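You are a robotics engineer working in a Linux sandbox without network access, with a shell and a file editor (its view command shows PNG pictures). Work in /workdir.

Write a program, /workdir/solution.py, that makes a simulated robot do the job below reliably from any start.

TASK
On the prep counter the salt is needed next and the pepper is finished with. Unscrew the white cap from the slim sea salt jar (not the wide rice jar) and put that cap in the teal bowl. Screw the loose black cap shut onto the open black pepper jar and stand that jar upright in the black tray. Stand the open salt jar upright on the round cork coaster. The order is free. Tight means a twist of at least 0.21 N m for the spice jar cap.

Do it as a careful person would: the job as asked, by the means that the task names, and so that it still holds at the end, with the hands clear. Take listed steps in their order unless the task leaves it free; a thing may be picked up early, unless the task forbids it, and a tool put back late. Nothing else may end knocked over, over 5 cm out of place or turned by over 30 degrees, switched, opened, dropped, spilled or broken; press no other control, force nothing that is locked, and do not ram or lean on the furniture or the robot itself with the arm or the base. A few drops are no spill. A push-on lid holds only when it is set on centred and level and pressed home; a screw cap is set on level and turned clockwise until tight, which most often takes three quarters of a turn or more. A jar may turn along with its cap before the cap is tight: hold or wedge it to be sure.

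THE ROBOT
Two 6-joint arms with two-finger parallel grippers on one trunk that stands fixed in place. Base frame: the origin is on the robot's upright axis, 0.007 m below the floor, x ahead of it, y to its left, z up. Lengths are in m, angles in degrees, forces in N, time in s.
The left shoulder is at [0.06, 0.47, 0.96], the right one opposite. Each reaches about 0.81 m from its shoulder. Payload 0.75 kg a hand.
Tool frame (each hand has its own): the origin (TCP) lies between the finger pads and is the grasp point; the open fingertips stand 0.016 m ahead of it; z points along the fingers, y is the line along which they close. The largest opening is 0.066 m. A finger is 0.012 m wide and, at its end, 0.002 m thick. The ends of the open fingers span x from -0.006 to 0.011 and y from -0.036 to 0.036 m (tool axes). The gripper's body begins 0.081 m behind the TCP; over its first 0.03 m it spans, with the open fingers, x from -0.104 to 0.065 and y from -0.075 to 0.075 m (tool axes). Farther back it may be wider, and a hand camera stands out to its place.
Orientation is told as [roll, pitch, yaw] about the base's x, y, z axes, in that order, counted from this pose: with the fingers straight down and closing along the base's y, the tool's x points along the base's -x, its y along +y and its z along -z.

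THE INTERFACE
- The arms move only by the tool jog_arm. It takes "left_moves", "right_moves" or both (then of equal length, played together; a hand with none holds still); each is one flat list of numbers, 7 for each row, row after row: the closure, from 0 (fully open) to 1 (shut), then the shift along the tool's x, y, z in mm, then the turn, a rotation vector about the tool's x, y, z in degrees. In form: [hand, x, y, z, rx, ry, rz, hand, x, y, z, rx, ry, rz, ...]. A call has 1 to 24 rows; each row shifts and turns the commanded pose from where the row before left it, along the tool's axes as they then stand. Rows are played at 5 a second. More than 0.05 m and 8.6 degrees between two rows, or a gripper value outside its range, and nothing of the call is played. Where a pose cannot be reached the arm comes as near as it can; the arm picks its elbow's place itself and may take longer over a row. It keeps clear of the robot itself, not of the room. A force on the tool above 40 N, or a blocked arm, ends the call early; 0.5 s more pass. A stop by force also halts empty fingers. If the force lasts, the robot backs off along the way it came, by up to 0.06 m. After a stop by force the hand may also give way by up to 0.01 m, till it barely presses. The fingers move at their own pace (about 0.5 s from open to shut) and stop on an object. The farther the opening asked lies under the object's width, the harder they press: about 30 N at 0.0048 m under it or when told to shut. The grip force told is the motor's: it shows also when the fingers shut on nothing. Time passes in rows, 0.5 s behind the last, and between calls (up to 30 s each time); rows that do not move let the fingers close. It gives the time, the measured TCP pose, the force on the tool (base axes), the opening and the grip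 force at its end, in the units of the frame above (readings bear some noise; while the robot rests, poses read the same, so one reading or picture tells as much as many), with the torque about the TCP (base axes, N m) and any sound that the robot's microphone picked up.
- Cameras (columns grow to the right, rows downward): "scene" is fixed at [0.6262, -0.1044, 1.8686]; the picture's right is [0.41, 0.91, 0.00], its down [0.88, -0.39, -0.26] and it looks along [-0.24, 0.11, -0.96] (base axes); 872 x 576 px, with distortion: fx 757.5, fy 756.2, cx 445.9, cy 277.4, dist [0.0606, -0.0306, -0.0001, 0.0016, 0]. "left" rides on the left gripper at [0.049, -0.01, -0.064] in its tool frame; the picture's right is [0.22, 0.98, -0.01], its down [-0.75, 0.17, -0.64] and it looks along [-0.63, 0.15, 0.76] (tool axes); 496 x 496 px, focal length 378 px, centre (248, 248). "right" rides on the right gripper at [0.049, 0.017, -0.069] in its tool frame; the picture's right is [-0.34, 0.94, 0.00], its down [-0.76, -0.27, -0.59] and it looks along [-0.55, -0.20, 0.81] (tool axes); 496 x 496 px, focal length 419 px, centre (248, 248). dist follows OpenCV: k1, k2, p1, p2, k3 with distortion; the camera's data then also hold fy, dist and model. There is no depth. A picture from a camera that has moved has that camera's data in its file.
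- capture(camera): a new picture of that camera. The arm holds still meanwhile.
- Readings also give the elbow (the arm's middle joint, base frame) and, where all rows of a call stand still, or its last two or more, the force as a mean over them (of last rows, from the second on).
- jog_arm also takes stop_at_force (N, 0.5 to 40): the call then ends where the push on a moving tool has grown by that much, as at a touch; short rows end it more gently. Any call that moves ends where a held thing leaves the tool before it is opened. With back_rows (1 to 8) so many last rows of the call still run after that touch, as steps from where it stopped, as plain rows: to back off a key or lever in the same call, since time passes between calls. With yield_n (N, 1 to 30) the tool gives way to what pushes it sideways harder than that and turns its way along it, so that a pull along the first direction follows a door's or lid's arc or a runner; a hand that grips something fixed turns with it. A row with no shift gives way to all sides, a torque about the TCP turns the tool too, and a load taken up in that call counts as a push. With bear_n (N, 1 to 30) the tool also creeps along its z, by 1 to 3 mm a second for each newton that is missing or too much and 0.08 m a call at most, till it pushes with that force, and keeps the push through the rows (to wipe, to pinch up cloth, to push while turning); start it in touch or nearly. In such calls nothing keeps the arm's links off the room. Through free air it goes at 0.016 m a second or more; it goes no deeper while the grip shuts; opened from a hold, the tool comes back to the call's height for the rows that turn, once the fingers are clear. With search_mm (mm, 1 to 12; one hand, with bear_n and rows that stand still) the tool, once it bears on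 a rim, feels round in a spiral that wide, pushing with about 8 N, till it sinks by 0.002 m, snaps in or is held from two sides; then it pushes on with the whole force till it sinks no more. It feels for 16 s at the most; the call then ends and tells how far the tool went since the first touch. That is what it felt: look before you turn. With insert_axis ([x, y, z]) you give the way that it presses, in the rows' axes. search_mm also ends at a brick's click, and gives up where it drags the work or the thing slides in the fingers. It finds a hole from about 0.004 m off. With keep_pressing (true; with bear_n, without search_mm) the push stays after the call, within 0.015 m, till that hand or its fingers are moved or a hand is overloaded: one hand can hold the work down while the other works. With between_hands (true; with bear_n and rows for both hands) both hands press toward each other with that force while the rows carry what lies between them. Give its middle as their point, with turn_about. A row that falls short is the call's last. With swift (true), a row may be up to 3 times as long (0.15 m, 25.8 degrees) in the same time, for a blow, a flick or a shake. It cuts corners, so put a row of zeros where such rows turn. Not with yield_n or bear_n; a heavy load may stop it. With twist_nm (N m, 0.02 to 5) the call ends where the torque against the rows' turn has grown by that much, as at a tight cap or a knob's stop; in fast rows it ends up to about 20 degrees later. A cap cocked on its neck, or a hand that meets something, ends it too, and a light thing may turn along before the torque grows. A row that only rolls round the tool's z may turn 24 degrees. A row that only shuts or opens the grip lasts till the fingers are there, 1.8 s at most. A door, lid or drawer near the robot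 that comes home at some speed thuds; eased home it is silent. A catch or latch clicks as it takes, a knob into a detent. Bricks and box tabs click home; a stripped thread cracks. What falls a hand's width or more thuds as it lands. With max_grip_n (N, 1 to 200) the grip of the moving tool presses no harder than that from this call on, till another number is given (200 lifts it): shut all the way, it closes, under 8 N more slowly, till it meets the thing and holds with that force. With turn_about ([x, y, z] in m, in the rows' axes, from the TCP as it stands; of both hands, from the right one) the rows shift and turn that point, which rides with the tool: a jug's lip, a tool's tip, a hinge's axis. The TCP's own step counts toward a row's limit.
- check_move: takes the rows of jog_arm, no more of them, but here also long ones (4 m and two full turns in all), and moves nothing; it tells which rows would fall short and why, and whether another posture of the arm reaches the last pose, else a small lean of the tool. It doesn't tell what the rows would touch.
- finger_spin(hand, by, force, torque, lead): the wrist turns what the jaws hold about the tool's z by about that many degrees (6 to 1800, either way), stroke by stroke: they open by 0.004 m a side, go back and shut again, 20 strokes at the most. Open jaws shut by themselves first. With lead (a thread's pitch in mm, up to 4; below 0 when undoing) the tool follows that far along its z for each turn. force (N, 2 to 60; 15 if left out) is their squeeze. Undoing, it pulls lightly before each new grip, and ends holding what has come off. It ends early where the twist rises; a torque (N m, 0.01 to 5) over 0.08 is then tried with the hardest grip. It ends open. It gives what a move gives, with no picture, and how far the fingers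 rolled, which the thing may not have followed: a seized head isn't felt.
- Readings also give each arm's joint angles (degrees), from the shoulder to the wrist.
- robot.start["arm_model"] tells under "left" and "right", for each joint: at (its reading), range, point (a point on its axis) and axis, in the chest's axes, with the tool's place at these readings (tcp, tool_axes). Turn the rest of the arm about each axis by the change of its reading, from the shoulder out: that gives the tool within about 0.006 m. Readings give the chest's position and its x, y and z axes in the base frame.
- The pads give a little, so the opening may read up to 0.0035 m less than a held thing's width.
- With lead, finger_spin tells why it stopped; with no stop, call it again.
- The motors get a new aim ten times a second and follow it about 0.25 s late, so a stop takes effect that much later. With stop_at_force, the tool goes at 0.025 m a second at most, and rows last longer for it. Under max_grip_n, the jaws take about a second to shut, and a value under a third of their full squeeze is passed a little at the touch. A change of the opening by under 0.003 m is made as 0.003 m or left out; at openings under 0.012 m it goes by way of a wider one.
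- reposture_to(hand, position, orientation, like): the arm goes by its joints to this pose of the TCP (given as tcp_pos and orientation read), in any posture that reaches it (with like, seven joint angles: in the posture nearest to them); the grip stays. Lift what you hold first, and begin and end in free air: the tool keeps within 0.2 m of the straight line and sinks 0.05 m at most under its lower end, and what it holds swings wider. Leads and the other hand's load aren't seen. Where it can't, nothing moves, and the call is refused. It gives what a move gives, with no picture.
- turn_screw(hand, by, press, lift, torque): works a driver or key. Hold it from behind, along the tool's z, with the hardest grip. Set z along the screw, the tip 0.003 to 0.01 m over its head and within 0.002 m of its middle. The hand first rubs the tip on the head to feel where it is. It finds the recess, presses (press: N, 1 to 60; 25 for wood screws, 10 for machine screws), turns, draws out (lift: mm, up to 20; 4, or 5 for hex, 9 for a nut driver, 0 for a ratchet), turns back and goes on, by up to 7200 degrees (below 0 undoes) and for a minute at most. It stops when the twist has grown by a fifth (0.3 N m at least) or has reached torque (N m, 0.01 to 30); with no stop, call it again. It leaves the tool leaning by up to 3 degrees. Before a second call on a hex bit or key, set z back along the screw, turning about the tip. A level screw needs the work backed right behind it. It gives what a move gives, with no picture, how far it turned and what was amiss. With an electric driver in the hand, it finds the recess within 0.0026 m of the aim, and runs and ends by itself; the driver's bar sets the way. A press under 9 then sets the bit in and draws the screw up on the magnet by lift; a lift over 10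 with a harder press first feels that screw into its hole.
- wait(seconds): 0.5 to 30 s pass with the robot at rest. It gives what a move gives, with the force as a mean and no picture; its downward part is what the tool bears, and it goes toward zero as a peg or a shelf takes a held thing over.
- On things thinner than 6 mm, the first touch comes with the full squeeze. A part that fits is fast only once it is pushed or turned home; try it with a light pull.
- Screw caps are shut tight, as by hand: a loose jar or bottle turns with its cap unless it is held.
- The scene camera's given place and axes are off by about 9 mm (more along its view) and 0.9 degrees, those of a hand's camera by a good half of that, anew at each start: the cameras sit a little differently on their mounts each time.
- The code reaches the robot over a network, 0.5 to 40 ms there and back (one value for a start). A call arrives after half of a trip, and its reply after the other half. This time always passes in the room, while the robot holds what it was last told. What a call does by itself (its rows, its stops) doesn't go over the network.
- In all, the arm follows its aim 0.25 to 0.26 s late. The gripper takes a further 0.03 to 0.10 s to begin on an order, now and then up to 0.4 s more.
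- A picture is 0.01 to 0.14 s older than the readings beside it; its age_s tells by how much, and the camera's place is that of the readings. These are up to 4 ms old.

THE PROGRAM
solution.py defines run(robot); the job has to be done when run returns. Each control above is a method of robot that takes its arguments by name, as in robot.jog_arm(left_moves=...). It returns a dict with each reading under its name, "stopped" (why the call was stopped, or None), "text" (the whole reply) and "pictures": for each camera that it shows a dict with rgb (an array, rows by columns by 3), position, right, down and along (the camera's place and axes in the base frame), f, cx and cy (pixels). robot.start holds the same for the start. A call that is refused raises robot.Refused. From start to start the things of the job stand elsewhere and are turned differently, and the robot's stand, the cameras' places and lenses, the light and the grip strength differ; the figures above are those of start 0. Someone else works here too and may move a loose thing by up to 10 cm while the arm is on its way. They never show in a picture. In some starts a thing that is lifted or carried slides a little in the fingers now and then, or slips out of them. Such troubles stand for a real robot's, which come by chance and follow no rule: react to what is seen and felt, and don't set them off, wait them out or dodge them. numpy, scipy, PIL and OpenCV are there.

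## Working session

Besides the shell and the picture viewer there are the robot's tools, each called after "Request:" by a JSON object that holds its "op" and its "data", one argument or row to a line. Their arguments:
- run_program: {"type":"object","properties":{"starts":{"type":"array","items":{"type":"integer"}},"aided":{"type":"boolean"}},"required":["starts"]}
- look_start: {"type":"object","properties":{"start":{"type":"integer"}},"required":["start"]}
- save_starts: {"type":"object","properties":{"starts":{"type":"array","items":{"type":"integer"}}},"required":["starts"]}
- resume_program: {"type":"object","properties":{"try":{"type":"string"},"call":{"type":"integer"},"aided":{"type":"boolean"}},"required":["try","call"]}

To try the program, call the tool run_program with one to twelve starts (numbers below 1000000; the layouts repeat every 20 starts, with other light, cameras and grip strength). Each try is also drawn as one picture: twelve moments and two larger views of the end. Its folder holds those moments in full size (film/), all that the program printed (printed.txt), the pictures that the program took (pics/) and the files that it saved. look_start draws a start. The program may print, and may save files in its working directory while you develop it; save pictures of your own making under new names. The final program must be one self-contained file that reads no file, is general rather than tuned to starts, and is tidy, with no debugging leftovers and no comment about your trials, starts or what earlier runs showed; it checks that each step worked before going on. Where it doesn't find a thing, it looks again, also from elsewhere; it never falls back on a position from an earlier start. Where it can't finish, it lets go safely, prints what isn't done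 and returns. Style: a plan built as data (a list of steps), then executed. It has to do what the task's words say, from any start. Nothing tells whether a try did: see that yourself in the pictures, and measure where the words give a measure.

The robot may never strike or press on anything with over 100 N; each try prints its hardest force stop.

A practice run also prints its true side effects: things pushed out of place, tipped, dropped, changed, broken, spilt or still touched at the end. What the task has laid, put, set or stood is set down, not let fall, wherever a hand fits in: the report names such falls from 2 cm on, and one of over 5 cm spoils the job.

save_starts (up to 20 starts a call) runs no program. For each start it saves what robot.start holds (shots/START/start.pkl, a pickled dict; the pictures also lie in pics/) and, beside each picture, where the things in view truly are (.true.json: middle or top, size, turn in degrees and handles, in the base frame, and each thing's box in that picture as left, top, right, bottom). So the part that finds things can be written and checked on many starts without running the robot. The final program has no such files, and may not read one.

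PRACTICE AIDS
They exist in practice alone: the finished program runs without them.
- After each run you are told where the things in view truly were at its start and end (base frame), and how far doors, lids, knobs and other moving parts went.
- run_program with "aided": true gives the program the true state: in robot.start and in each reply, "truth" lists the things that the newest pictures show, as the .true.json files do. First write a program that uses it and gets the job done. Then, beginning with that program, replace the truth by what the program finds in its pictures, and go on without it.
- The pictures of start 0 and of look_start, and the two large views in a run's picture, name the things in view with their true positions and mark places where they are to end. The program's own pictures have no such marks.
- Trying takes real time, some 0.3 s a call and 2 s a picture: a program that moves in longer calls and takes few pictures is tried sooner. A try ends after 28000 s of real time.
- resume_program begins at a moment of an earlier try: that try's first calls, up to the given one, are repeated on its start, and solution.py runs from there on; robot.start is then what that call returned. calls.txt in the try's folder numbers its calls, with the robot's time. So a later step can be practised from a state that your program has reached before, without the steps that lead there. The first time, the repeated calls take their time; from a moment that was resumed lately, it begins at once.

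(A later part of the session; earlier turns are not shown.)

```bash
cd /workdir && cat dev/p6_job.py
```

```text
# ---------------------------------------------------------------- the job

class Job:
    """The actions that the plan is made of, and their checks."""
    TRAVEL_HEIGHT = 0.185
    STROKE = 40.0           # how far a hand turns a cap to each side of mid stroke
    LEAD = 0.0007           # how far the thread carries a cap in a stroke
    PRESS = 10.0            # N on a cap, which help to keep its jar from turning
    TIGHT = 0.42            # N m as read; the wrist reads high, and 0.21 must be certain
    FIRM = 0.32             # enough where the jar begins to turn along

    def __init__(self, robot):
        readings = dict(robot.start)
        self.arms = [Arm(robot, name, readings) for name in ("right", "left")]
        self.room = Room(robot, self.arms)
        self.things = self.room.things
        self.planner = Planner(self.room)
        self.hold = None        # the option by which a hand is holding a jar steady
        self.tight = False

    # ------------------------------------------------ moving about

    def partner(self, arm):
        return self.arms[arm is self.arms[0]]

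    def obstacles(self, kind):
        return self.room.others(kind) + (holding_hand(self.hold, self.room.counter) if self.hold else [])

    def overhead(self, arm, pose):
        return arm.above(pose, self.room.counter + self.TRAVEL_HEIGHT - pose.position[2])

    def travel(self, arm, pose):
        if arm.goal.position[2] < self.room.counter + self.TRAVEL_HEIGHT - 0.005:
            arm.rise(self.overhead(arm, arm.goal))
        arm.swing(pose)

    def hover(self, arm, kind, pose, opening):
        """Bring an open hand over a thing, and see that the thing is still there."""
        self.travel(arm, self.overhead(arm, pose))
        arm.set_opening(opening)
        self.room.watch(kind)

    def inspect(self, arm, kind, pose, height):
        """Measure a thing closely from above a grip on it, from two sides. Returns that grip, corrected."""
        about = replace(pose, roll=np.clip(pose.roll - np.copysign(180, pose.roll), -162, 162))
        self.hover(arm, kind, about, FULL_OPENING)
        arm.reach_down(about, height)
        views = [self.room.hand_view(arm)]
        arm.roll_to(pose.roll)
        views.append(self.room.hand_view(arm))
        thing = self.things[kind]
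        foot = measure(views, kind, thing.foot)
        if foot is None:
            raise Setback(f"a close look does not show the {kind.name}")
        self.things[kind] = replace(thing, foot=at_height(foot, thing.foot[2]))
        return pose.shifted(at_height(foot - thing.foot, 0))

    # ------------------------------------------------ picking up and setting down

    def close_on(self, arm, kind):
        if abs(arm.set_opening(0) + 0.0015 - 2 * kind.radius) > 0.003:
            arm.set_opening(FULL_OPENING)
            raise Setback(f"the fingers did not meet the {kind.name}")

    def pick_up(self, kind, option):
        arm, pose = option.arm, option.pose
        if pose.dip == 90:
            pose = self.inspect(arm, kind, pose, 0.056)
            arm.set_opening(CAP_OPENING)
        else:
            self.hover(arm, kind, pose, FULL_OPENING)
        arm.reach_down(pose)
        self.close_on(arm, kind)
        arm.take(self.things[kind])
        arm.last_look = None
        self.has_slid(arm)

    def has_slid(self, arm):
        """Whether a carried jar hangs lower in the fingers than at the last look; that is then allowed for."""
        if arm.load.kind in CAPS:
            return False
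        look = self.room.hand_view(arm), arm.carried()
        arm.last_look = arm.last_look or look
        sunk = slide(arm.last_look, look)
        trace("slide", round(sunk * 1000, 1))
        if sunk > 0.005:
            arm.load = replace(arm.load, foot=arm.load.foot - sunk * UP @ arm.frame()[1])
            arm.last_look = look[0], arm.carried()
        return sunk > 0.005

    def carry(self, arm, target, *kinds):
        """Take a load to above a target, watching it, the counter and these things on the way."""
        for first, last in self.planner.route(arm, target, self.obstacles(arm.load.kind)):
            for move, pose in ((arm.rise, first), (arm.glide, last)):
                move(pose)
                if self.has_slid(arm):
                    raise Setback(f"the {arm.load.kind.name} has slid in the fingers")
            self.room.watch(*kinds)

    def set_down(self, arm, pose, *kinds):
        self.carry(arm, pose, *kinds)
        arm.descend(pose, 0.004, feel=0.012)
        self.release(arm, CAP_OPENING if arm.load.kind in CAPS else FULL_OPENING)

    def release(self, arm, opening):
        self.things[arm.load.kind], arm.load = arm.carried(), None
        arm.set_opening(opening)

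    def relay(self, kind, foot, *kinds):
        """Bring a thing to another foot, unless it stands there."""
        if length(foot - self.things[kind].foot) > 0.01:
            option = self.planner.transfer(self.things[kind], foot).required(f"bring the {kind.name} across")
            self.pick_up(kind, option)
            self.set_down(option.arm, option.arm.placing(foot), *kinds)
            self.clear_hands(kind)

    def clear_hands(self, *kinds):
        """Set down what is carried, park both arms, and look at the counter until these things are found."""
        for arm in sorted(self.arms, key=lambda each: bool(self.hold and each is self.hold.arm)):
            if arm.bears():
                self.room.survey()
                self.set_down(arm, self.planner.aside(arm, self.obstacles(arm.load.kind)).pose)
            if arm.opening == 0:
                arm.set_opening(FULL_OPENING)
            if arm.goal is not arm.home:
                self.travel(arm, arm.home)
        self.hold = None
        self.room.take_stock()
        self.room.find(*kinds)

    def hands_are_clear(self):
        return all(arm.goal is arm.home and not arm.load for arm in self.arms)

    def recover(self):
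        """Start afresh after a setback. A cap that is still in a hand stays there."""
        if not any(arm.bears() and arm.load.kind in CAPS for arm in self.arms):
            self.clear_hands()

    # ------------------------------------------------ holding a jar and turning its cap

    def work_spot(self, kind, others):
        """Where both hands can best work on a jar, and how it is held there."""
        spot = self.planner.best_spot(self.things[kind], others, lambda jar: self.planner.teamwork(jar, others).cost)
        return spot, self.planner.teamwork(spot, others)

    def steady(self, spot, hold):
        """Hold a jar at a spot. Returns the other arm and its turning pose."""
        self.relay(spot.kind, spot.foot)
        jar, holder, turner = self.things[spot.kind], hold.arm, self.partner(hold.arm)
        pose = hold.pose.shifted(jar.foot - spot.foot)
        self.hover(holder, jar.kind, pose, FULL_OPENING)
        holder.reach_down(pose)
        self.close_on(holder, jar.kind)
        self.hold = replace(hold, pose=pose)
        return turner, turning_pose(turner, jar, holder, pose)

    def reach_for_cap(self, kind):
        """Hold a shut jar and bring the other hand's fingers round its cap."""
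        self.clear_hands(kind)
        turner, turning = self.steady(*self.work_spot(kind, self.room.others(kind)))
        turning = self.inspect(turner, kind, turning, 0.036)
        turner.set_opening(CAP_OPENING)
        turner.reach_down(turning)

    def strokes(self, kind, cap, way):
        """Grip a held jar's cap anew for stroke after stroke; yields the arm and the roll to turn to."""
        turner = self.partner(self.hold.arm)
        middle = turning_pose(turner, self.things[kind], self.hold.arm, self.hold.pose)
        first = Pose(at_height(turner.goal.position, middle.position[2]), 90, middle.roll - way * self.STROKE)
        for count in range(14):
            start = first.raised(-way * self.LEAD * min(count, 5))
            turner.set_opening(CAP_OPENING)
            turner.roll_to(start.roll)
            if turner.frame()[0][2] < start.position[2] - 0.003:
                turner.rise(turner.above(start, 0.01))
                turner.reach_down(start)
            self.close_on(turner, cap)
            yield turner, middle.roll + way * self.STROKE
        raise Setback(f"the {cap.name} turns on and on")

    def twist(self, turner, end, limit):
        """Press on a cap and turn it in short steps, up to a twist or until its jar gives way.

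        Returns the twists that were felt, less the wrist's own friction.
        """
        way, start, twists = np.sign(end - turner.goal.roll), turner.frame()[0], [0.0]
        turner.press(self.PRESS)
        while (way * (end - turner.goal.roll) > 1 and twists[-1] < limit and not turner.stopped
               and length((turner.frame()[0] - start)[:2]) < 0.006):
            step = min(abs(end - turner.goal.roll), 4 if twists[-1] > 0.2 else 10)
            turner.roll_to(turner.goal.roll + way * step, pace=5)
            twists.append(way * turner.read("torque")[2] - WRIST_FRICTION)
        turner.roll_to(turner.goal.roll - way * WRIST_GIVE * max(twists[-1], 0))
        turner.press(-self.PRESS)
        return twists

    def lifts_off(self, turner):
        """Pull gently at a gripped cap. Tells whether it came away without its jar."""
        seat, holder = turner.pose(), self.hold.arm
        rest = holder.frame()[0][2]
        for height in np.arange(0.003, 0.022, 0.003):
            turner.glide(turner.above(seat, height))
            if holder.frame()[0][2] > rest + 0.003 or turner.frame()[0][2] < seat.position[2] + height - 0.011:
                turner.descend(seat, 0.0, feel=0.003)
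                return False
        return True

    def seat(self, turner, pose):
        """Lower a cap over a jar's neck, trying a little to each side where it meets the rim."""
        for miss in [np.zeros(3), *circle(0.0013, count=6)]:
            turner.rise(turner.above(turner.goal, pose.position[2] + 0.055 - turner.goal.position[2]))
            turner.descend(pose.shifted(miss), 0.016, feel=0.022)
            if turner.frame()[0][2] < pose.position[2] + 0.005:
                return
        raise Setback("the cap does not go over the neck")

    # ------------------------------------------------ the plan's actions and checks

    def calibrate(self):
        for arm in self.arms:
            arm.swing(arm.home)
        self.room.calibrate()

    def is_calibrated(self):
        return self.room.edge is not None

    def unscrew(self, jar, cap, open_jar):
        self.reach_for_cap(jar)
        for count, (turner, end) in enumerate(self.strokes(jar, cap, -1)):
            if count == 0 and self.twist(turner, end, 1.2)[-1] > 0.2:
                raise Setback(f"the {jar.name} turns along with its cap")
            turner.roll_to(end, pace=10)
            if count >= 5 and count % 2:
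                loose = Thing(cap, at_height(turner.frame()[0], self.things[jar].foot[2] + jar.height - 0.013))
                turner.take(loose)
                if self.lifts_off(turner):
                    self.room.change(jar, open_jar)
                    self.things[cap] = turner.carried()
                    return
                turner.load = None

    def set_cap_on(self, jar, cap, shut_jar):
        self.clear_hands(jar, cap)
        others = self.room.others(jar, cap)
        spot, hold = self.work_spot(jar, others)
        around = others + [spot] + holding_hand(hold, self.room.counter)

        def fetching(lying):
            return (2 * self.planner.upright_pick(self.partner(hold.arm), lying, around).cost
                    + length(lying.foot - spot.foot))

        self.relay(cap, self.planner.best_spot(self.things[cap], around + [self.things[jar]], fetching).foot)
        turner, turning = self.steady(spot, hold)
        turning = self.inspect(turner, jar, replace(turning, roll=turning.roll - self.STROKE), 0.027)
        option = self.planner.upright_pick(turner, self.things[cap], self.obstacles(cap))
        self.pick_up(cap, option.required(f"pick up the {cap.name}"))
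        turning = turning.shifted(-turner.axes_at(turning)[:, 0] * turner.load.foot[0])
        self.carry(turner, turning)
        self.seat(turner, turning)
        turner.load = None
        del self.things[cap]
        self.room.change(jar, shut_jar)

    def has_become(self, jar, cap, changed_jar):
        return changed_jar in self.things

    def tighten(self, jar, cap):
        if not self.hold or jar not in self.things:
            self.reach_for_cap(jar)
        for turner, end in self.strokes(jar, cap, 1):
            twists = self.twist(turner, end, self.TIGHT)
            if max(twists) > (self.FIRM if end - turner.goal.roll > 4 or min(twists[-6:]) > self.FIRM else self.TIGHT):
                self.tight = True
                return

    def is_tight(self, jar, cap):
        return self.tight

    def put(self, kind, place):
        """Bring a thing into or onto a place, by way of the counter where no hand reaches both."""
        option = cheapest(self.planner.delivery(arm, place) for arm in self.arms
                          if arm.load and arm.load.kind is kind and self.room.knows(place))
        if option.arm is None:
            self.clear_hands(kind, place)
            if self.is_in(kind, place):
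                return
            self.relay(kind, self.planner.stopover(self.things[kind], place).foot)
            pick = self.planner.pick_for(self.things[kind], place).required(f"reach the {place.name}")
            self.pick_up(kind, pick)
            option = self.planner.delivery(pick.arm, place).required(f"reach the {place.name}")
        if place is BOWL:
            self.carry(option.arm, option.pose, place)
            option.arm.descend(option.pose, 0.01, feel=0.01)
            self.release(option.arm, BOWL_OPENING)
        else:
            self.set_down(option.arm, option.pose, place)
        self.clear_hands()

    def is_in(self, kind, place):
        return (self.room.knows(kind) and self.room.knows(place) and not any(arm.load for arm in self.arms)
                and self.things[place].beside(self.things[kind].foot) < -kind.radius)


# ---------------------------------------------------------------- the plan

@dataclass(frozen=True)
class Step:
    words: str
    action: object
    check: object
    things: tuple = ()

    def is_done(self, job):
        return self.check(job, *self.things)

    def carry_out(self, job, attempts=4):
        for attempt in range(attempts):
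            if self.is_done(job):
                return
            try:
                job.room.wary = attempt == 0
                if attempt:
                    job.recover()
                self.action(job, *self.things)
            except (Setback, Impossible) as trouble:
                print(f"Could not {self.words}: {trouble}.")
                if isinstance(trouble, Impossible):
                    return


PLAN = [
    Step("calibrate the cameras and arms", Job.calibrate, Job.is_calibrated),
    Step("unscrew the white cap from the salt jar", Job.unscrew, Job.has_become, (SALT, WHITE_CAP, OPEN_SALT)),
    Step("put the white cap in the bowl", Job.put, Job.is_in, (WHITE_CAP, BOWL)),
    Step("stand the open salt jar on the coaster", Job.put, Job.is_in, (OPEN_SALT, COASTER)),
    Step("set the black cap on the pepper jar", Job.set_cap_on, Job.has_become, (PEPPER, BLACK_CAP, SHUT_PEPPER)),
    Step("screw the black cap tight", Job.tighten, Job.is_tight, (SHUT_PEPPER, BLACK_CAP)),
    Step("stand the pepper jar in the tray", Job.put, Job.is_in, (SHUT_PEPPER, TRAY)),
    Step("clear the hands", Job.clear_hands, Job.hands_are_clear),
]


def run(robot):
    job = Job(robot)
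    for step in PLAN + PLAN:        # the second round takes up whatever is left or has come undone
        step.carry_out(job)
    undone = [step.words for step in PLAN if not step.is_done(job)]
    print("Not done: " + "; ".join(undone) + "." if undone else "The job is done.")
```

```bash
cd /workdir && cat dev/p4_vision.py
```

```text
# ---------------------------------------------------------------- finding things

def mean_seen(values):
    """The mean of those samples that are in sight."""
    seen = np.isfinite(values)
    return np.where(seen, values, 0).sum(0) / np.maximum(seen.sum(0), 1)


def roughness(ring):
    """How far a ring's samples stand out from their neighbours; a soft shadow adds little to it."""
    return mean_seen(abs(ring - (np.roll(ring, 1, 0) + np.roll(ring, -1, 0)) / 2))


class Probe:
    """Reads a view all round each cell of a level grid.

    Brightness and colour are logarithms, and zero for the counter's lighter speckles.
    """
    MID_COUNTER = grid(np.arange(0.34, 0.58, 0.004), np.arange(-0.45, 0.45, 0.004))

    def __init__(self, view, counter, height, area, cell, border):
        self.cell, self.pad = cell, int(border / cell) + 2
        plane = grid(*[np.arange(low - self.pad * cell, high + self.pad * cell, cell)
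                       for low, high in zip(*area)])
        self.cells = plane[self.pad:-self.pad, self.pad:-self.pad]
        shown = at_height(self.MID_COUNTER, counter)
        colours = view.unwarp(view.rgb, shown)[view.sees(shown)]
        if len(colours) < 200:
            colours = view.rgb[view.clear > 0.5]
        colours = colours[np.argsort(colours.sum(1))[len(colours) // 3:]]
        points = at_height(plane, counter + height)
        flat = (view.unwarp(view.rgb, points) + np.float32(4)) / np.float32(np.median(colours, 0) + 4)
        flat[~view.sees(points)] = np.nan
        self.light = np.log(flat.mean(2))
        self.red = np.log(flat[..., 0] / flat[..., 1])
        self.yellow = np.log(flat[..., 1] / flat[..., 2])
        self.in_sight = 1.0         # the least share of a reading's samples that were in sight

    def at(self, layer, offsets):
        rows, columns = self.cells.shape[:2]
        corners = np.round(offsets[:, :2] / self.cell).astype(int) + self.pad
        values = np.stack([layer[i:i + rows, j:j + columns] for i, j in corners])
        self.in_sight = np.minimum(self.in_sight, np.isfinite(values).mean(0))
        return values

    def scores(self, mark, shape, least_sight):
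        """How well each cell shows a mark; 0 where too little of it is in sight."""
        self.in_sight = 1.0
        return mark(self, shape) * (self.in_sight >= least_sight)

    def rings(self, layer, *radii, count=24):
        return self.at(layer, np.concatenate([circle(radius, count=count) for radius in radii]))

    def disc(self, radius):
        """A disc's brightness, roughness and greyness, and all round how much brighter it is outside."""
        tint = np.hypot(*[mean_seen(self.rings(layer, 0.6 * radius)) for layer in (self.red, self.yellow)])
        inner = [self.rings(self.light, share * radius, count=16) for share in (0.25, 0.5, 0.75)]
        rough = (roughness(inner[1]) + roughness(inner[2])) / 2
        edge = -self.rings(self.light, radius - 0.0022) + self.rings(self.light, radius + 0.003)
        return mean_seen(np.concatenate(inner)), rough, ramp(tint, 0.3, 0.18), edge

    def patch(self, layer, radius):
        """How well a disc is filled with a colour that ends at its edge."""
        inner = mean_seen(self.rings(layer, 0.5 * radius, radius - 0.003))
        return inner * (1 - mean_seen(self.rings(layer, radius + 0.005)))


def white_disc(probe, radius):
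    level, rough, grey, edge = probe.disc(radius)
    return ramp(level, -0.3, 0.05) * ramp(rough, 0.04, 0.015) * grey * mean_seen(ramp(edge, -0.02, -0.14))


def white_ring(probe, radius):
    ring = probe.rings(probe.light, radius - 0.0018)
    groove = np.fmin(*[probe.rings(probe.light, radius - inset) for inset in (0.005, 0.0065)]) - ring
    *_, grey, edge = probe.disc(radius)
    return (mean_seen(ramp(ring, -0.3, 0.0)) * ramp(roughness(ring), 0.12, 0.06) * grey
            * mean_seen(ramp(edge, -0.02, -0.15)) * mean_seen(ramp(groove, -0.02, -0.12)))


def black_disc(probe, radius):
    level, rough, grey, edge = probe.disc(radius)
    return ramp(level, 0.0, -0.2) * ramp(rough, 0.07, 0.018) * grey * mean_seen(ramp(abs(edge), 0.04, 0.25))


def dark_ring(probe, radius):
    ring = probe.rings(probe.light, radius - 0.0018)
    _, rough, grey, edge = probe.disc(radius)
    return (mean_seen(ramp(ring, -0.1, -0.35)) * ramp(rough, 0.025, 0.05) * grey
            * mean_seen(ramp(edge, 0.03, 0.35)))


def coloured_disc(probe, radius):
    return probe.patch(ramp(abs(probe.red) - 0.4 * abs(probe.yellow), 0.0, 0.08) * ramp(abs(probe.red), 0.1, 0.2),
                       radius)


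def cork_disc(probe, radius):
    return probe.patch(ramp(probe.yellow, 0.07, 0.14) * ramp(abs(probe.red - 0.3 * probe.yellow), 0.14, 0.06),
                       radius)


def teal_rim(probe, radius):
    inner = mean_seen(ramp(probe.rings(probe.light, 0.6 * radius, 0.75 * radius), -0.7, -0.3))
    rim = np.fmin.reduce([probe.rings(probe.red, radius + step) for step in np.arange(-0.003, 0.0031, 0.001)])
    return inner * mean_seen(ramp(rim, -0.05, -0.16))


def tray_outline(inset, yaw):
    """Points along the tray's sides, drawn in by `inset`."""
    along, across = np.linspace(-0.055, 0.055, 7), np.linspace(-0.035, 0.035, 5)
    half = np.r_[np.c_[along, np.full(7, TRAY.radius - inset)],
                 np.c_[np.full(5, TRAY.radius + TRAY.oblong - inset), across]]
    return at_height(np.r_[half, -half], 0) @ about_z(yaw).T


def black_oblong(probe, yaw):
    inner = probe.at(probe.light, tray_outline(0.005, yaw))
    edge = probe.at(probe.light, tray_outline(-0.004, yaw)) - inner
    return mean_seen(ramp(inner, -0.35, -0.6) * ramp(edge, 0.15, 0.6))


@dataclass(frozen=True)
class Kind:
    """What a thing measures, and the mark by which it is known."""
    name: str
    radius: float
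    height: float
    mark: object
    mark_radius: float
    mark_height: float
    floor: float = 0.0      # how high things stand that are put in or on it
    oblong: float = 0.0     # by how much half of its length exceeds half of its width

    @property
    def least_sight(self):
        """How much of its outline has to show for it to be known at a new place."""
        return 0.85 if self.radius < 0.03 else 0.55


SALT = Kind("salt jar", 0.021, 0.096, white_disc, 0.0191, 0.096)
OPEN_SALT = Kind("open salt jar", 0.021, 0.093, white_ring, 0.0198, 0.076)
WHITE_CAP = Kind("white cap", 0.0195, 0.016, white_disc, 0.0191, 0.016)
PEPPER = Kind("pepper jar", 0.023, 0.103, dark_ring, 0.0214, 0.072)
SHUT_PEPPER = Kind("shut pepper jar", 0.023, 0.106, black_disc, 0.0208, 0.106)
BLACK_CAP = Kind("black cap", 0.021, 0.018, black_disc, 0.0208, 0.018)
COASTER = Kind("coaster", 0.05, 0.007, cork_disc, 0.048, 0.007, floor=0.007)
BOWL = Kind("bowl", 0.063, 0.054, teal_rim, 0.061, 0.053, floor=0.006)
TRAY = Kind("tray", 0.055, 0.03, black_oblong, 0.07, 0.028, floor=0.004, oblong=0.02)
BYSTANDERS = (Kind("rice jar", 0.047, 0.114, white_disc, 0.0463, 0.113),
              Kind("lentil jar", 0.047, 0.114, coloured_disc, 0.0463, 0.113),
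              Kind("other spice jar", 0.023, 0.106, coloured_disc, 0.0208, 0.106))
CAPS = WHITE_CAP, BLACK_CAP
JARS = SALT, OPEN_SALT, SHUT_PEPPER, PEPPER
PLACES = COASTER, BOWL, TRAY

# The edges that a close look from above shows: radius, height, the angles round the
# thing from the camera's side, and 1 where it is brighter outside or -1 where inside.
NEAR, FAR = np.arange(-65, 66, 5), np.arange(75, 286, 5)
LABEL_TOP = 0.0222, 0.0715, NEAR, 1
EDGES = {SALT: [(0.0193, 0.096, FAR, -1)],
         WHITE_CAP: [(0.0193, 0.016, FAR, -1)],
         BLACK_CAP: [(0.0208, 0.018, FAR, 1), (0.0208, 0.0, NEAR, 1)],
         SHUT_PEPPER: [(0.0208, 0.106, FAR, 1), LABEL_TOP],
         PEPPER: [(0.0214, 0.085, NEAR, 1), (0.0214, 0.0855, FAR, 1), (0.0171, 0.0905, NEAR, -1),
                  (0.018, 0.085, FAR, -1), LABEL_TOP]}


@dataclass(frozen=True, eq=False)
class Thing:
    """A thing at its place, which is the middle of its foot."""
    kind: Kind
    foot: np.ndarray
    yaw: float = 0.0
    score: float = 1.0

    def beside(self, points):
        """How far points lie outside its outline, seen from above."""
        if not self.kind.oblong:
            return length(points[..., :2] - self.foot[:2]) - self.kind.radius
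        corner = 0.015
        over = abs((points - self.foot) @ about_z(self.yaw))[..., :2] - [self.kind.oblong, 0] - self.kind.radius + corner
        return length(np.maximum(over, 0)) + np.minimum(over.max(-1), 0) - corner

    def gap(self, points):
        """How far points are from it; of a bowl or tray only the wall counts."""
        beside = self.beside(points)
        if self.kind in (BOWL, TRAY):
            beside = abs(beside + 0.002) - 0.002
        return np.maximum(beside, points[..., 2] - self.foot[2] - self.kind.height)

    def hull(self):
        return self.foot + np.r_[circle(self.kind.radius), circle(self.kind.radius, self.kind.height)]

    def in_sight(self, view):
        return view.sees(self.foot + circle(self.kind.mark_radius + 0.003, self.kind.mark_height)).mean()


def square(centre, half):
    return np.array([centre[:2] - half, centre[:2] + half])


def detect(view, counter, kind, area, in_sight, least):
    """All things of a kind that a view shows in an area, the surest first."""
    probe = Probe(view, counter, kind.mark_height, area,
                  0.0015 if kind.radius < 0.05 else 0.002, 1.2 * kind.mark_radius + 0.005)
    if kind.oblong:
        turned = np.stack([probe.scores(kind.mark, yaw, in_sight) for yaw in range(0, 180, 5)])
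        scores, yaws = turned.max(0), 5.0 * turned.argmax(0)
    else:
        scores = probe.scores(kind.mark, kind.mark_radius, in_sight)
        yaws = np.zeros_like(scores)
    things = []
    while scores.max() > least and len(things) < 8:
        best = np.unravel_index(scores.argmax(), scores.shape)
        distance = length(probe.cells - probe.cells[best])
        weights = np.maximum(scores - 0.85 * scores[best], 0) * (distance < 0.008)
        centre = (probe.cells * weights[..., None]).sum((0, 1)) / weights.sum()
        things.append(Thing(kind, at_height(centre, counter), yaws[best], scores[best]))
        scores[distance < 1.5 * kind.radius] = 0
    return things


def speckledness(view, counter, area, cell):
    """From 0 to 1 for each cell of an area, how much it looks like bare counter; NaN out of sight."""
    probe = Probe(view, counter, 0.0, area, cell, 0.02)
    light = np.nan_to_num(probe.light)
    grain = ndimage.median_filter(abs(cv2.GaussianBlur(light, (0, 0), 0.7) - cv2.medianBlur(light, 5)), 5)
    plain = ramp(np.hypot(probe.red, probe.yellow), 0.18, 0.12) * ramp(probe.light, -1.0, -0.7)
    bare = plain * ramp(grain / np.median(grain[plain > 0.5]), 0.35, 0.7)
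    return probe.at(bare, np.zeros((1, 2)))[0]


def front_edge(view, counter):
    """The counter's front edge, as its x at y = 0 and its slope."""
    area, cell = np.array([[0.12, -0.5], [0.5, 0.5]]), 0.002
    bare = speckledness(view, counter, area, cell)
    rise = ndimage.convolve1d(bare, np.r_[np.ones(10), -np.ones(10)], axis=0)
    lines, y = lattice(np.arange(0.22, 0.4, cell), np.arange(-0.16, 0.16, 0.005)), np.arange(-0.49, 0.49, 0.004)
    cells = (np.stack(np.broadcast_arrays(lines[:, :1] + lines[:, 1:] * y, y), -1) - area[0]) / cell
    return lines[sample(np.nan_to_num(rise), cells[..., ::-1]).sum(1).argmax()]


def slide(before, now):
    """How far a jar has sunk in the fingers between two looks, each a hand's view and the jar as if it had not."""
    cell, reach, strips = 0.0005, 0.032, []
    for (view, jar), low, angle in ((before, 0.0, 36), (now, reach, 60)):
        towards = view.position - jar.foot
        heights, angles = np.arange(0.04 - low, 0.0699, cell), np.arange(-angle, angle, 1.5)
        around = np.stack(cos_sin(angles + np.degrees(np.arctan2(towards[1], towards[0]))), -1)
        wall = jar.foot + at_height(jar.kind.radius * around, 0) + heights[:, None, None] * UP
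        label = view.unwarp(np.sqrt(view.grey), wall)
        strips.append(cv2.GaussianBlur(label, (0, 0), 1) - cv2.GaussianBlur(label, (0, 0), 4))
    return reach - cell * cv2.matchTemplate(strips[1], strips[0], cv2.TM_CCOEFF_NORMED).max(1).argmax()


def edge_points(kind, towards):
    """Points of a thing's edges from its foot, and for each the way to its brighter side.

    The camera lies `towards`.
    """
    points, brighter = [], []
    for radius, height, angles, side in EDGES[kind]:
        outward = np.stack(cos_sin(angles + np.degrees(np.arctan2(towards[1], towards[0]))), -1)
        points.append(at_height(radius * outward, height))
        brighter.append(at_height(side * outward, 0))
    return np.concatenate(points), np.concatenate(brighter)


def measure(views, kind, foot):
    """Where a thing stands that is within a centimetre of a foot, from its edges in close views; or None."""
    images = [np.sqrt(cv2.GaussianBlur(view.grey, (0, 0), 1)) for view in views]
    edges = [edge_points(kind, view.position - foot) for view in views]
    sideways = np.arange(-0.01, 0.0101, 0.001)
    feet = foot + lattice(sideways, sideways, np.arange(-0.004, 0.0041, 0.001))
    contrast = np.zeros(len(feet))
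    for view, image, (points, brighter) in zip(views, images, edges):
        light, dark = [view.project(feet[:, None] + points + side * brighter) for side in (0.0007, -0.0007)]
        contrast += (np.clip(sample(image, light) - sample(image, dark), -1, 1) * sample(view.clear, light)).sum(1)
    start = feet[contrast.argmax()]
    spread = np.array([0.004, 0.004, 0.002, 0.005])     # of the place, and of the size as a share

    def placed(points, values):
        return start + values[:3] + points * [1 + values[3], 1 + values[3], 1]

    def errors(values):
        misses = [((view.project(placed(points, values)) - found) * normals).sum(1)
                  for view, points, found, normals in matches]
        return np.r_[values / spread, soften(np.concatenate(misses))]

    best = np.zeros(4)
    for reach in (0.0012, 0.0007):
        matches, expected = [], 0
        for view, image, (points, brighter) in zip(views, images, edges):
            where = placed(points, best)
            pixels = view.project(where)
            normals = (view.project(where + 1e-4 * np.cross(UP, brighter)) - pixels)[:, ::-1] * [-1, 1]
            normals /= length(normals)[:, None]
            scale = view.lens[0, 0] / length(view.position - where).mean()
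            found, step = strongest_edges(image, pixels, normals, reach * scale)
            good = view.sees(where) & (step > 0.15)
            expected += view.sees(where).sum()
            matches.append((view, points[good], found[good], normals[good] / (0.0002 * scale)))
        best = least_squares(errors, best, x_scale=spread).x
    agreeing = (abs(errors(best)[4:]) < 1.4).sum()
    trace("measure", kind.name, (start + best[:3] - foot) * 1000, round(best[3] * 1000), agreeing, expected, "contrast", (np.array([contrast.max(), contrast[length((feet - start)[:, :2]) > 0.0021].max()]) / expected).round(2))
    return start + best[:3] if agreeing >= max(15, 0.4 * expected) else None
```

```bash
cd /workdir && cat dev/wrap.py dev/build.sh dev/sum.sh dev/ed.py dev/tplan.py dev/carrystat.py dev/tslide.py
```

```text
import pickle, time, traceback
np.set_printoptions(precision=3, suppress=True, linewidth=220)
_LOG, _DEPTH, _JOB, _N = [], [0], [], [0]
def _fmt(x):
    if isinstance(x, Arm): return x.name
    if isinstance(x, Kind): return x.name
    if isinstance(x, Pose): return f"P({(x.position*1000).round(1)} {x.dip:.0f}/{x.roll:.0f}/{x.skew:.0f})"
    if isinstance(x, Thing): return f"{x.kind.name}@{(x.foot*1000).round(1)}s{x.score:.2f}"
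    if isinstance(x, Option): return f"O({x.cost:.2f} {_fmt(x.arm)} {_fmt(x.pose)})"
    if isinstance(x, (list, tuple)): return "[" + " ".join(_fmt(y) for y in x[:30]) + "]"
    if isinstance(x, float): return f"{x:.4g}"
    if isinstance(x, View): return "view"
    return str(x)
def _wrap(cls, name, args=True):
    f = getattr(cls, name)
    def g(self, *a, **k):
        job = _JOB[0] if _JOB else None
        head = "  " * _DEPTH[0] + f"#{_N[0]} t{job.arms[0].readings['t'] if job else 0:.0f} {getattr(self, 'name', '')}.{name} " + (" ".join(_fmt(x) for x in a) if args else "")
        print(head); _DEPTH[0] += 1
        try: r = f(self, *a, **k)
        finally: _DEPTH[0] -= 1
        if r is not None: print("  " * _DEPTH[0] + f" -> {name}", _fmt(r))
        if cls is Arm:
            p, R = self.frame(); print("  " * _DEPTH[0] + "    err", ((p - self.goal.position) * 1000).round(1), turn_vector(R @ self.axes_at(self.goal).T).round(1), "F", self.read("ft_force"), "T", self.read("torque"), "w", self.read("width") * 1000, self.stopped or "")
        return r
    setattr(cls, name, g)
for _n in "hover inspect pick_up carry set_down relay clear_hands recover steady reach_for_cap twist lifts_off seat unscrew set_cap_on tighten put".split(): _wrap(Job, _n)
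_wrap(Job, "work_spot", False)
for _n in "swing glide descend press set_opening roll_to".split(): _wrap(Arm, _n)
def _logview(name):
    f = getattr(Room, name)
    def g(self, *a):
        v = f(self, *a)
        _LOG.append(dict(tag=f"#{_N[0]}", cam=a[0].name if a else "scene", counter=self.counter, view=dict(v.__dict__, grey=None, clear=v.clear > 0), truth=_TRUTH[0], frames={b.name: b.frame() for b in self.arms}, widths={b.name: b.read("width") for b in self.arms}))
        print("  " * _DEPTH[0] + f"view {len(_LOG) - 1} {_LOG[-1]['cam']}")
        return v
    setattr(Room, name, g)
_TRUTH = [None]; _SEEN = {}
_logview("scene_view"); _logview("hand_view")
_SIZES = {"salt": (.042, .093), "white": (.039, .016), "pepper": (.046, .103), "black": (.042, .018)}
def _true(kind):
    for key, (d, h) in _SIZES.items():
        if key in kind.name:
            return [t for t in _TRUTH[0] or [] if len(t.get("size", [])) == 3 and abs(t["size"][0] - d) < .0011 and abs(t["size"][2] - h) < .0011]
    return [t for t in _TRUTH[0] or [] if "centre" in t and kind.name in t["name"]]
_survey = Room.survey
def _s(self):
    r = _survey(self); out = []
    for k, t in self.things.items():
        if t is None: out.append(k.name + " NONE"); continue
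        c = sorted(_true(k), key=lambda q: length(np.array(q["centre"][:2]) - t.foot[:2]))
        out.append(f"{k.name} {(t.foot[:2]*1000).round()} s{t.score:.2f}" + (f" e{((t.foot[:2] - c[0]['centre'][:2]) * 1000).round(1)}" + (f" TILT{c[0]['tilt']}" if c[0].get("tilt", 0) > 2 else "") if c else ""))
    print("  " * _DEPTH[0] + "survey", "; ".join(out), "MOVED " + _fmt(r) if r else "")
    return r
Room.survey = _s
_init = Job.__init__
class _Counting:
    def __init__(s, robot): s._r = robot; s.start = robot.start; s.Refused = robot.Refused
    def __getattr__(s, n):
        f = getattr(s._r, n)
        def g(**k):
            _N[0] += 1; r = f(**k)
            if r.get("truth") is not None: _TRUTH[0] = r["truth"]
            extra = [l for l in r.get("text", "").split("\n") if l.strip() and not l.startswith(("t:", "left_", "right_", "chest", "truth"))]
            for l in extra:
                _SEEN[l[:25]] = _SEEN.get(l[:25], 0) + 1
            extra = [l[:300] for l in extra if _SEEN[l[:25]] < 6]
            if r.get("stopped") or extra: print("  !!", _N[0], n, r.get("stopped"), extra)
            return r
        return g
def _i(self, robot):
    _init(self, robot); _JOB.append(self)
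Job.__init__ = _i
_cal = Room.calibrate
def _c(self):
    _cal(self); print("CAL", (float(self.counter), [x.tolist() for x in self.scene_frame], [(a.offsets.tolist(), a.mount_error.tolist(), a.shift.tolist()) for a in self.arms], self.edge.tolist()))
Room.calibrate = _c
_run = run
def run(robot):
    try: _run(_Counting(robot))
    except Exception: print(traceback.format_exc())
    pickle.dump(_LOG, open("log.pkl", "wb"))
    print(" " * 3000)
#!/bin/bash
# build.sh [final]
cd /workdir
if [ "$1" = final ]; then cat dev/p[1-6]_*.py | grep -v '^ *trace(' > solution.py
else cat dev/p[0-6]_*.py dev/wrap.py > solution.py; fi
python -m py_compile solution.py && wc -l solution.py
#!/bin/bash
for d in "$@"; do echo "== $d $(( $(stat -c %Y $d/printed.txt) - $(stat -c %Y $d/solution.py) )) s, from $(stat -c %y $d/solution.py | cut -c12-16)"; grep -e '^Could' -e '^Not done' -e '^The job' -e Error -e '!! [0-9]* [a-z_]* [^N]' $d/printed.txt | cut -c1-170; done
def edit(p,*pairs):
    p='/workdir/dev/'+p; s=open(p).read()
    for a,b in pairs:
        if isinstance(a,tuple):
            i=s.index(a[0]); j=s.index(a[1],i) if a[1] else len(s); s=s[:i]+b+s[j:]
        else:
            assert s.count(a)==1,(a,s.count(a)); s=s.replace(a,b)
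    open(p,'w').write(s)
exec(open('dev/lib.py').read())
from multiprocessing import Pool
S=[(mkview(d),z,T) for d,z,T in pickle.load(open('dev/scenes.pkl','rb'))]; E=pickle.load(open('dev/edges.pkl','rb'))
def mk(i):
    v,z,T=S[i]
    class rb: start=pickle.load(open(f'shots/{i}/start.pkl','rb'))
    j=Job(rb); r=j.room; r.counter=z; r.view=v; r.edge=E[i]
    for k,n in((SALT,0),(PEPPER,3),(BLACK_CAP,6),(COASTER,5),(BOWL,2),(TRAY,4)): r.things[k]=Thing(k,at_height(T[n]['centre'],z),T[n]['yaw'])
    r.survey=lambda:[]; r.take_stock(); return j
def one(i):
    j=mk(i); r=j.room; P=j.planner; T=r.things; t0=time.time(); out=[f'{i:2d}']
    d=lambda o:'--' if not o.arm else f'{o.arm.name[0]}{o.pose.dip:.0f}/{o.pose.skew or o.pose.roll:.0f}={o.cost:.1f}'
    def go(k,s):
        if length(s-T[k].foot)>.01: out.append(f'{d(P.transfer(T[k],s))}'); T[k]=Thing(k,s)
    try:
        s,h=j.work_spot(SALT,r.others(SALT)); go(SALT,s.foot); tu=j.partner(h.arm); out.append(f'S{s.foot[:2]*100}'.replace('  ',' ')+d(h)+' st%.3f'%tu.stretch(turning_pose(tu,s,h.arm,h.pose)))
        o=P.into_bowl(j.arms[1],T[BOWL]); out.append('| B'+d(o)+' h%.0f'%((o.pose.position[2]-r.counter)*1000)); r.change(SALT,OPEN_SALT)
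        out.append('| K'); go(OPEN_SALT,P.goal_foot(COASTER)); out.append('|')
        others=r.others(PEPPER,BLACK_CAP); s,h=j.work_spot(PEPPER,others); around=others+[s]+holding_hand(h,r.counter); tu=j.partner(h.arm)
        c=P.best_spot(T[BLACK_CAP],around+[T[PEPPER]],lambda l:2*P.upright_pick(tu,l,around).cost+length(l.foot-s.foot)); go(BLACK_CAP,c.foot); out.append('C'+d(P.upright_pick(tu,c,around)))
        go(PEPPER,s.foot); out.append(f'P{s.foot[:2]*100}'.replace('  ',' ')+d(h)); out.append('| T'); go(PEPPER,P.goal_foot(TRAY))
    except Impossible as e: out.append(str(e))
    return ' '.join(out)+' t%.0f b%d'%(time.time()-t0,len(r.bystanders))
if __name__=='__main__':
    np.set_printoptions(precision=0); print('\n'.join(Pool(2).map(one,range(20))))
import glob,re,sys,numpy as np
E=[]
for f in sys.argv[1:]:
    L=open(f+'/printed.txt').read().split('\n'); inc=False; prev=None
    for n,l in enumerate(L):
        if '.carry' in l: inc=True; prev=None
        elif re.search(r'\.(descend|seat|recover|clear_hands)',l): inc=False
        elif inc and '.glide' in l and 'err' in L[n+1]:
            p=np.array(re.findall(r'\[([^\]]*)\]',l)[0].split(),float); e=np.array(re.findall(r'\[([^\]]*)\]',L[n+1])[0].split(),float)
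            if prev is not None:
                k=0 if np.linalg.norm((p-prev)[:2])>5 else 1 if p[2]<prev[2]-2 else 2
                E.append((k,*e))
            prev=p
E=np.array(E)
for k,n in enumerate(('level','down')):
    q=E[E[:,0]==k]; print(n,len(q),'z',np.percentile(q[:,3],[0,2,10,50,90,100]).round(1),'xy',np.percentile(np.hypot(q[:,1],q[:,2]),[50,90,100]).round(1))
exec(open('/workdir/dev/lib.py').read())
import re,os
def pairs():
    P=[]
    for run in sorted(glob.glob('/workdir/runs/02[7-9]_*')+glob.glob('/workdir/runs/0[3-9]?_*')):
        if not os.path.exists(run+'/log.pkl'): continue
        L=pickle.load(open(run+'/log.pkl','rb')); T=open(run+'/printed.txt').read().split('\n'); ref=None
        for n,l in enumerate(T):
            if '.pick_up' in l: ref=None; kind=[k for k in CAPS+JARS if f'.pick_up {k.name} O' in l][0]
            if l.startswith('slide') and kind in JARS:
                i=int(T[n-1].split()[1]); e=L[i]; p,R=e['frames'][e['cam']]
                t=sorted([t for t in e['truth'] or [] if t['name']=='spice jar'],key=lambda t:length(t['centre']-p))
                if not t or length(t[0]['centre']-p)>.06: continue
                z=t[0]['centre'][2]-p[2]
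                if ref is None: off=R.T@(-.53*kind.height*UP); z0=z; ref=(logview(e),Thing(kind,p+R@off)); w0=e['widths'][e['cam']]; continue
                P.append((run[-11:],i,ref,(logview(e),Thing(kind,p+R@off)),z0-z,t[0]['tilt'],e['widths'][e['cam']]-w0))
    return P
if __name__=='__main__':
    P=pairs(); print(len(P))
    def variant(lo,hi,ang,s1,s2):
        def f(before,now):
            cell, reach, strips = 0.0005, 0.032, []
            for (view, jar), low, angle in ((before, 0.0, ang), (now, reach, ang+24)):
                towards = view.position - jar.foot
                heights, angles = np.arange(lo - low, hi-1e-4, cell), np.arange(-angle, angle, 1.5)
                around = np.stack(cos_sin(angles + np.degrees(np.arctan2(towards[1], towards[0]))), -1)
                wall = jar.foot + at_height(jar.kind.radius * around, 0) + heights[:, None, None] * UP
                a=view.unwarp(np.sqrt(view.grey), wall); strips.append(cv2.GaussianBlur(a, (0, 0), s1)-(cv2.GaussianBlur(a,(0,0),s2) if s2 else 0))
            m=cv2.matchTemplate(strips[1], strips[0], cv2.TM_CCOEFF_NORMED).max(1)
            return reach-cell*m.argmax(),m.max(),m[-10:].max()
        return f
    true=np.array([p[4] for p in P]); big=true>.005
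    print('true',(true[big]*1000).round(),[p[5] for p,b in zip(P,big) if b],(np.array([p[6] for p in P])[big]*1000).round(1))
    for a in((.045,.08,36,1,0),(.045,.08,36,1,4),(.04,.07,36,1,0),(.04,.07,36,1,4),(.035,.07,36,1.5,8),(.03,.072,30,1,6)):
        r=np.array([variant(*a)(p[2],p[3]) for p in P])
        print(a,'\n est',(r[big,0]*1000).round(),'\n best',r[big,1].min().round(2),'at0',r[big,2].max().round(2),'| still: est',r[~big,0].max(),'at0',np.sort(r[~big,2])[:3])
```

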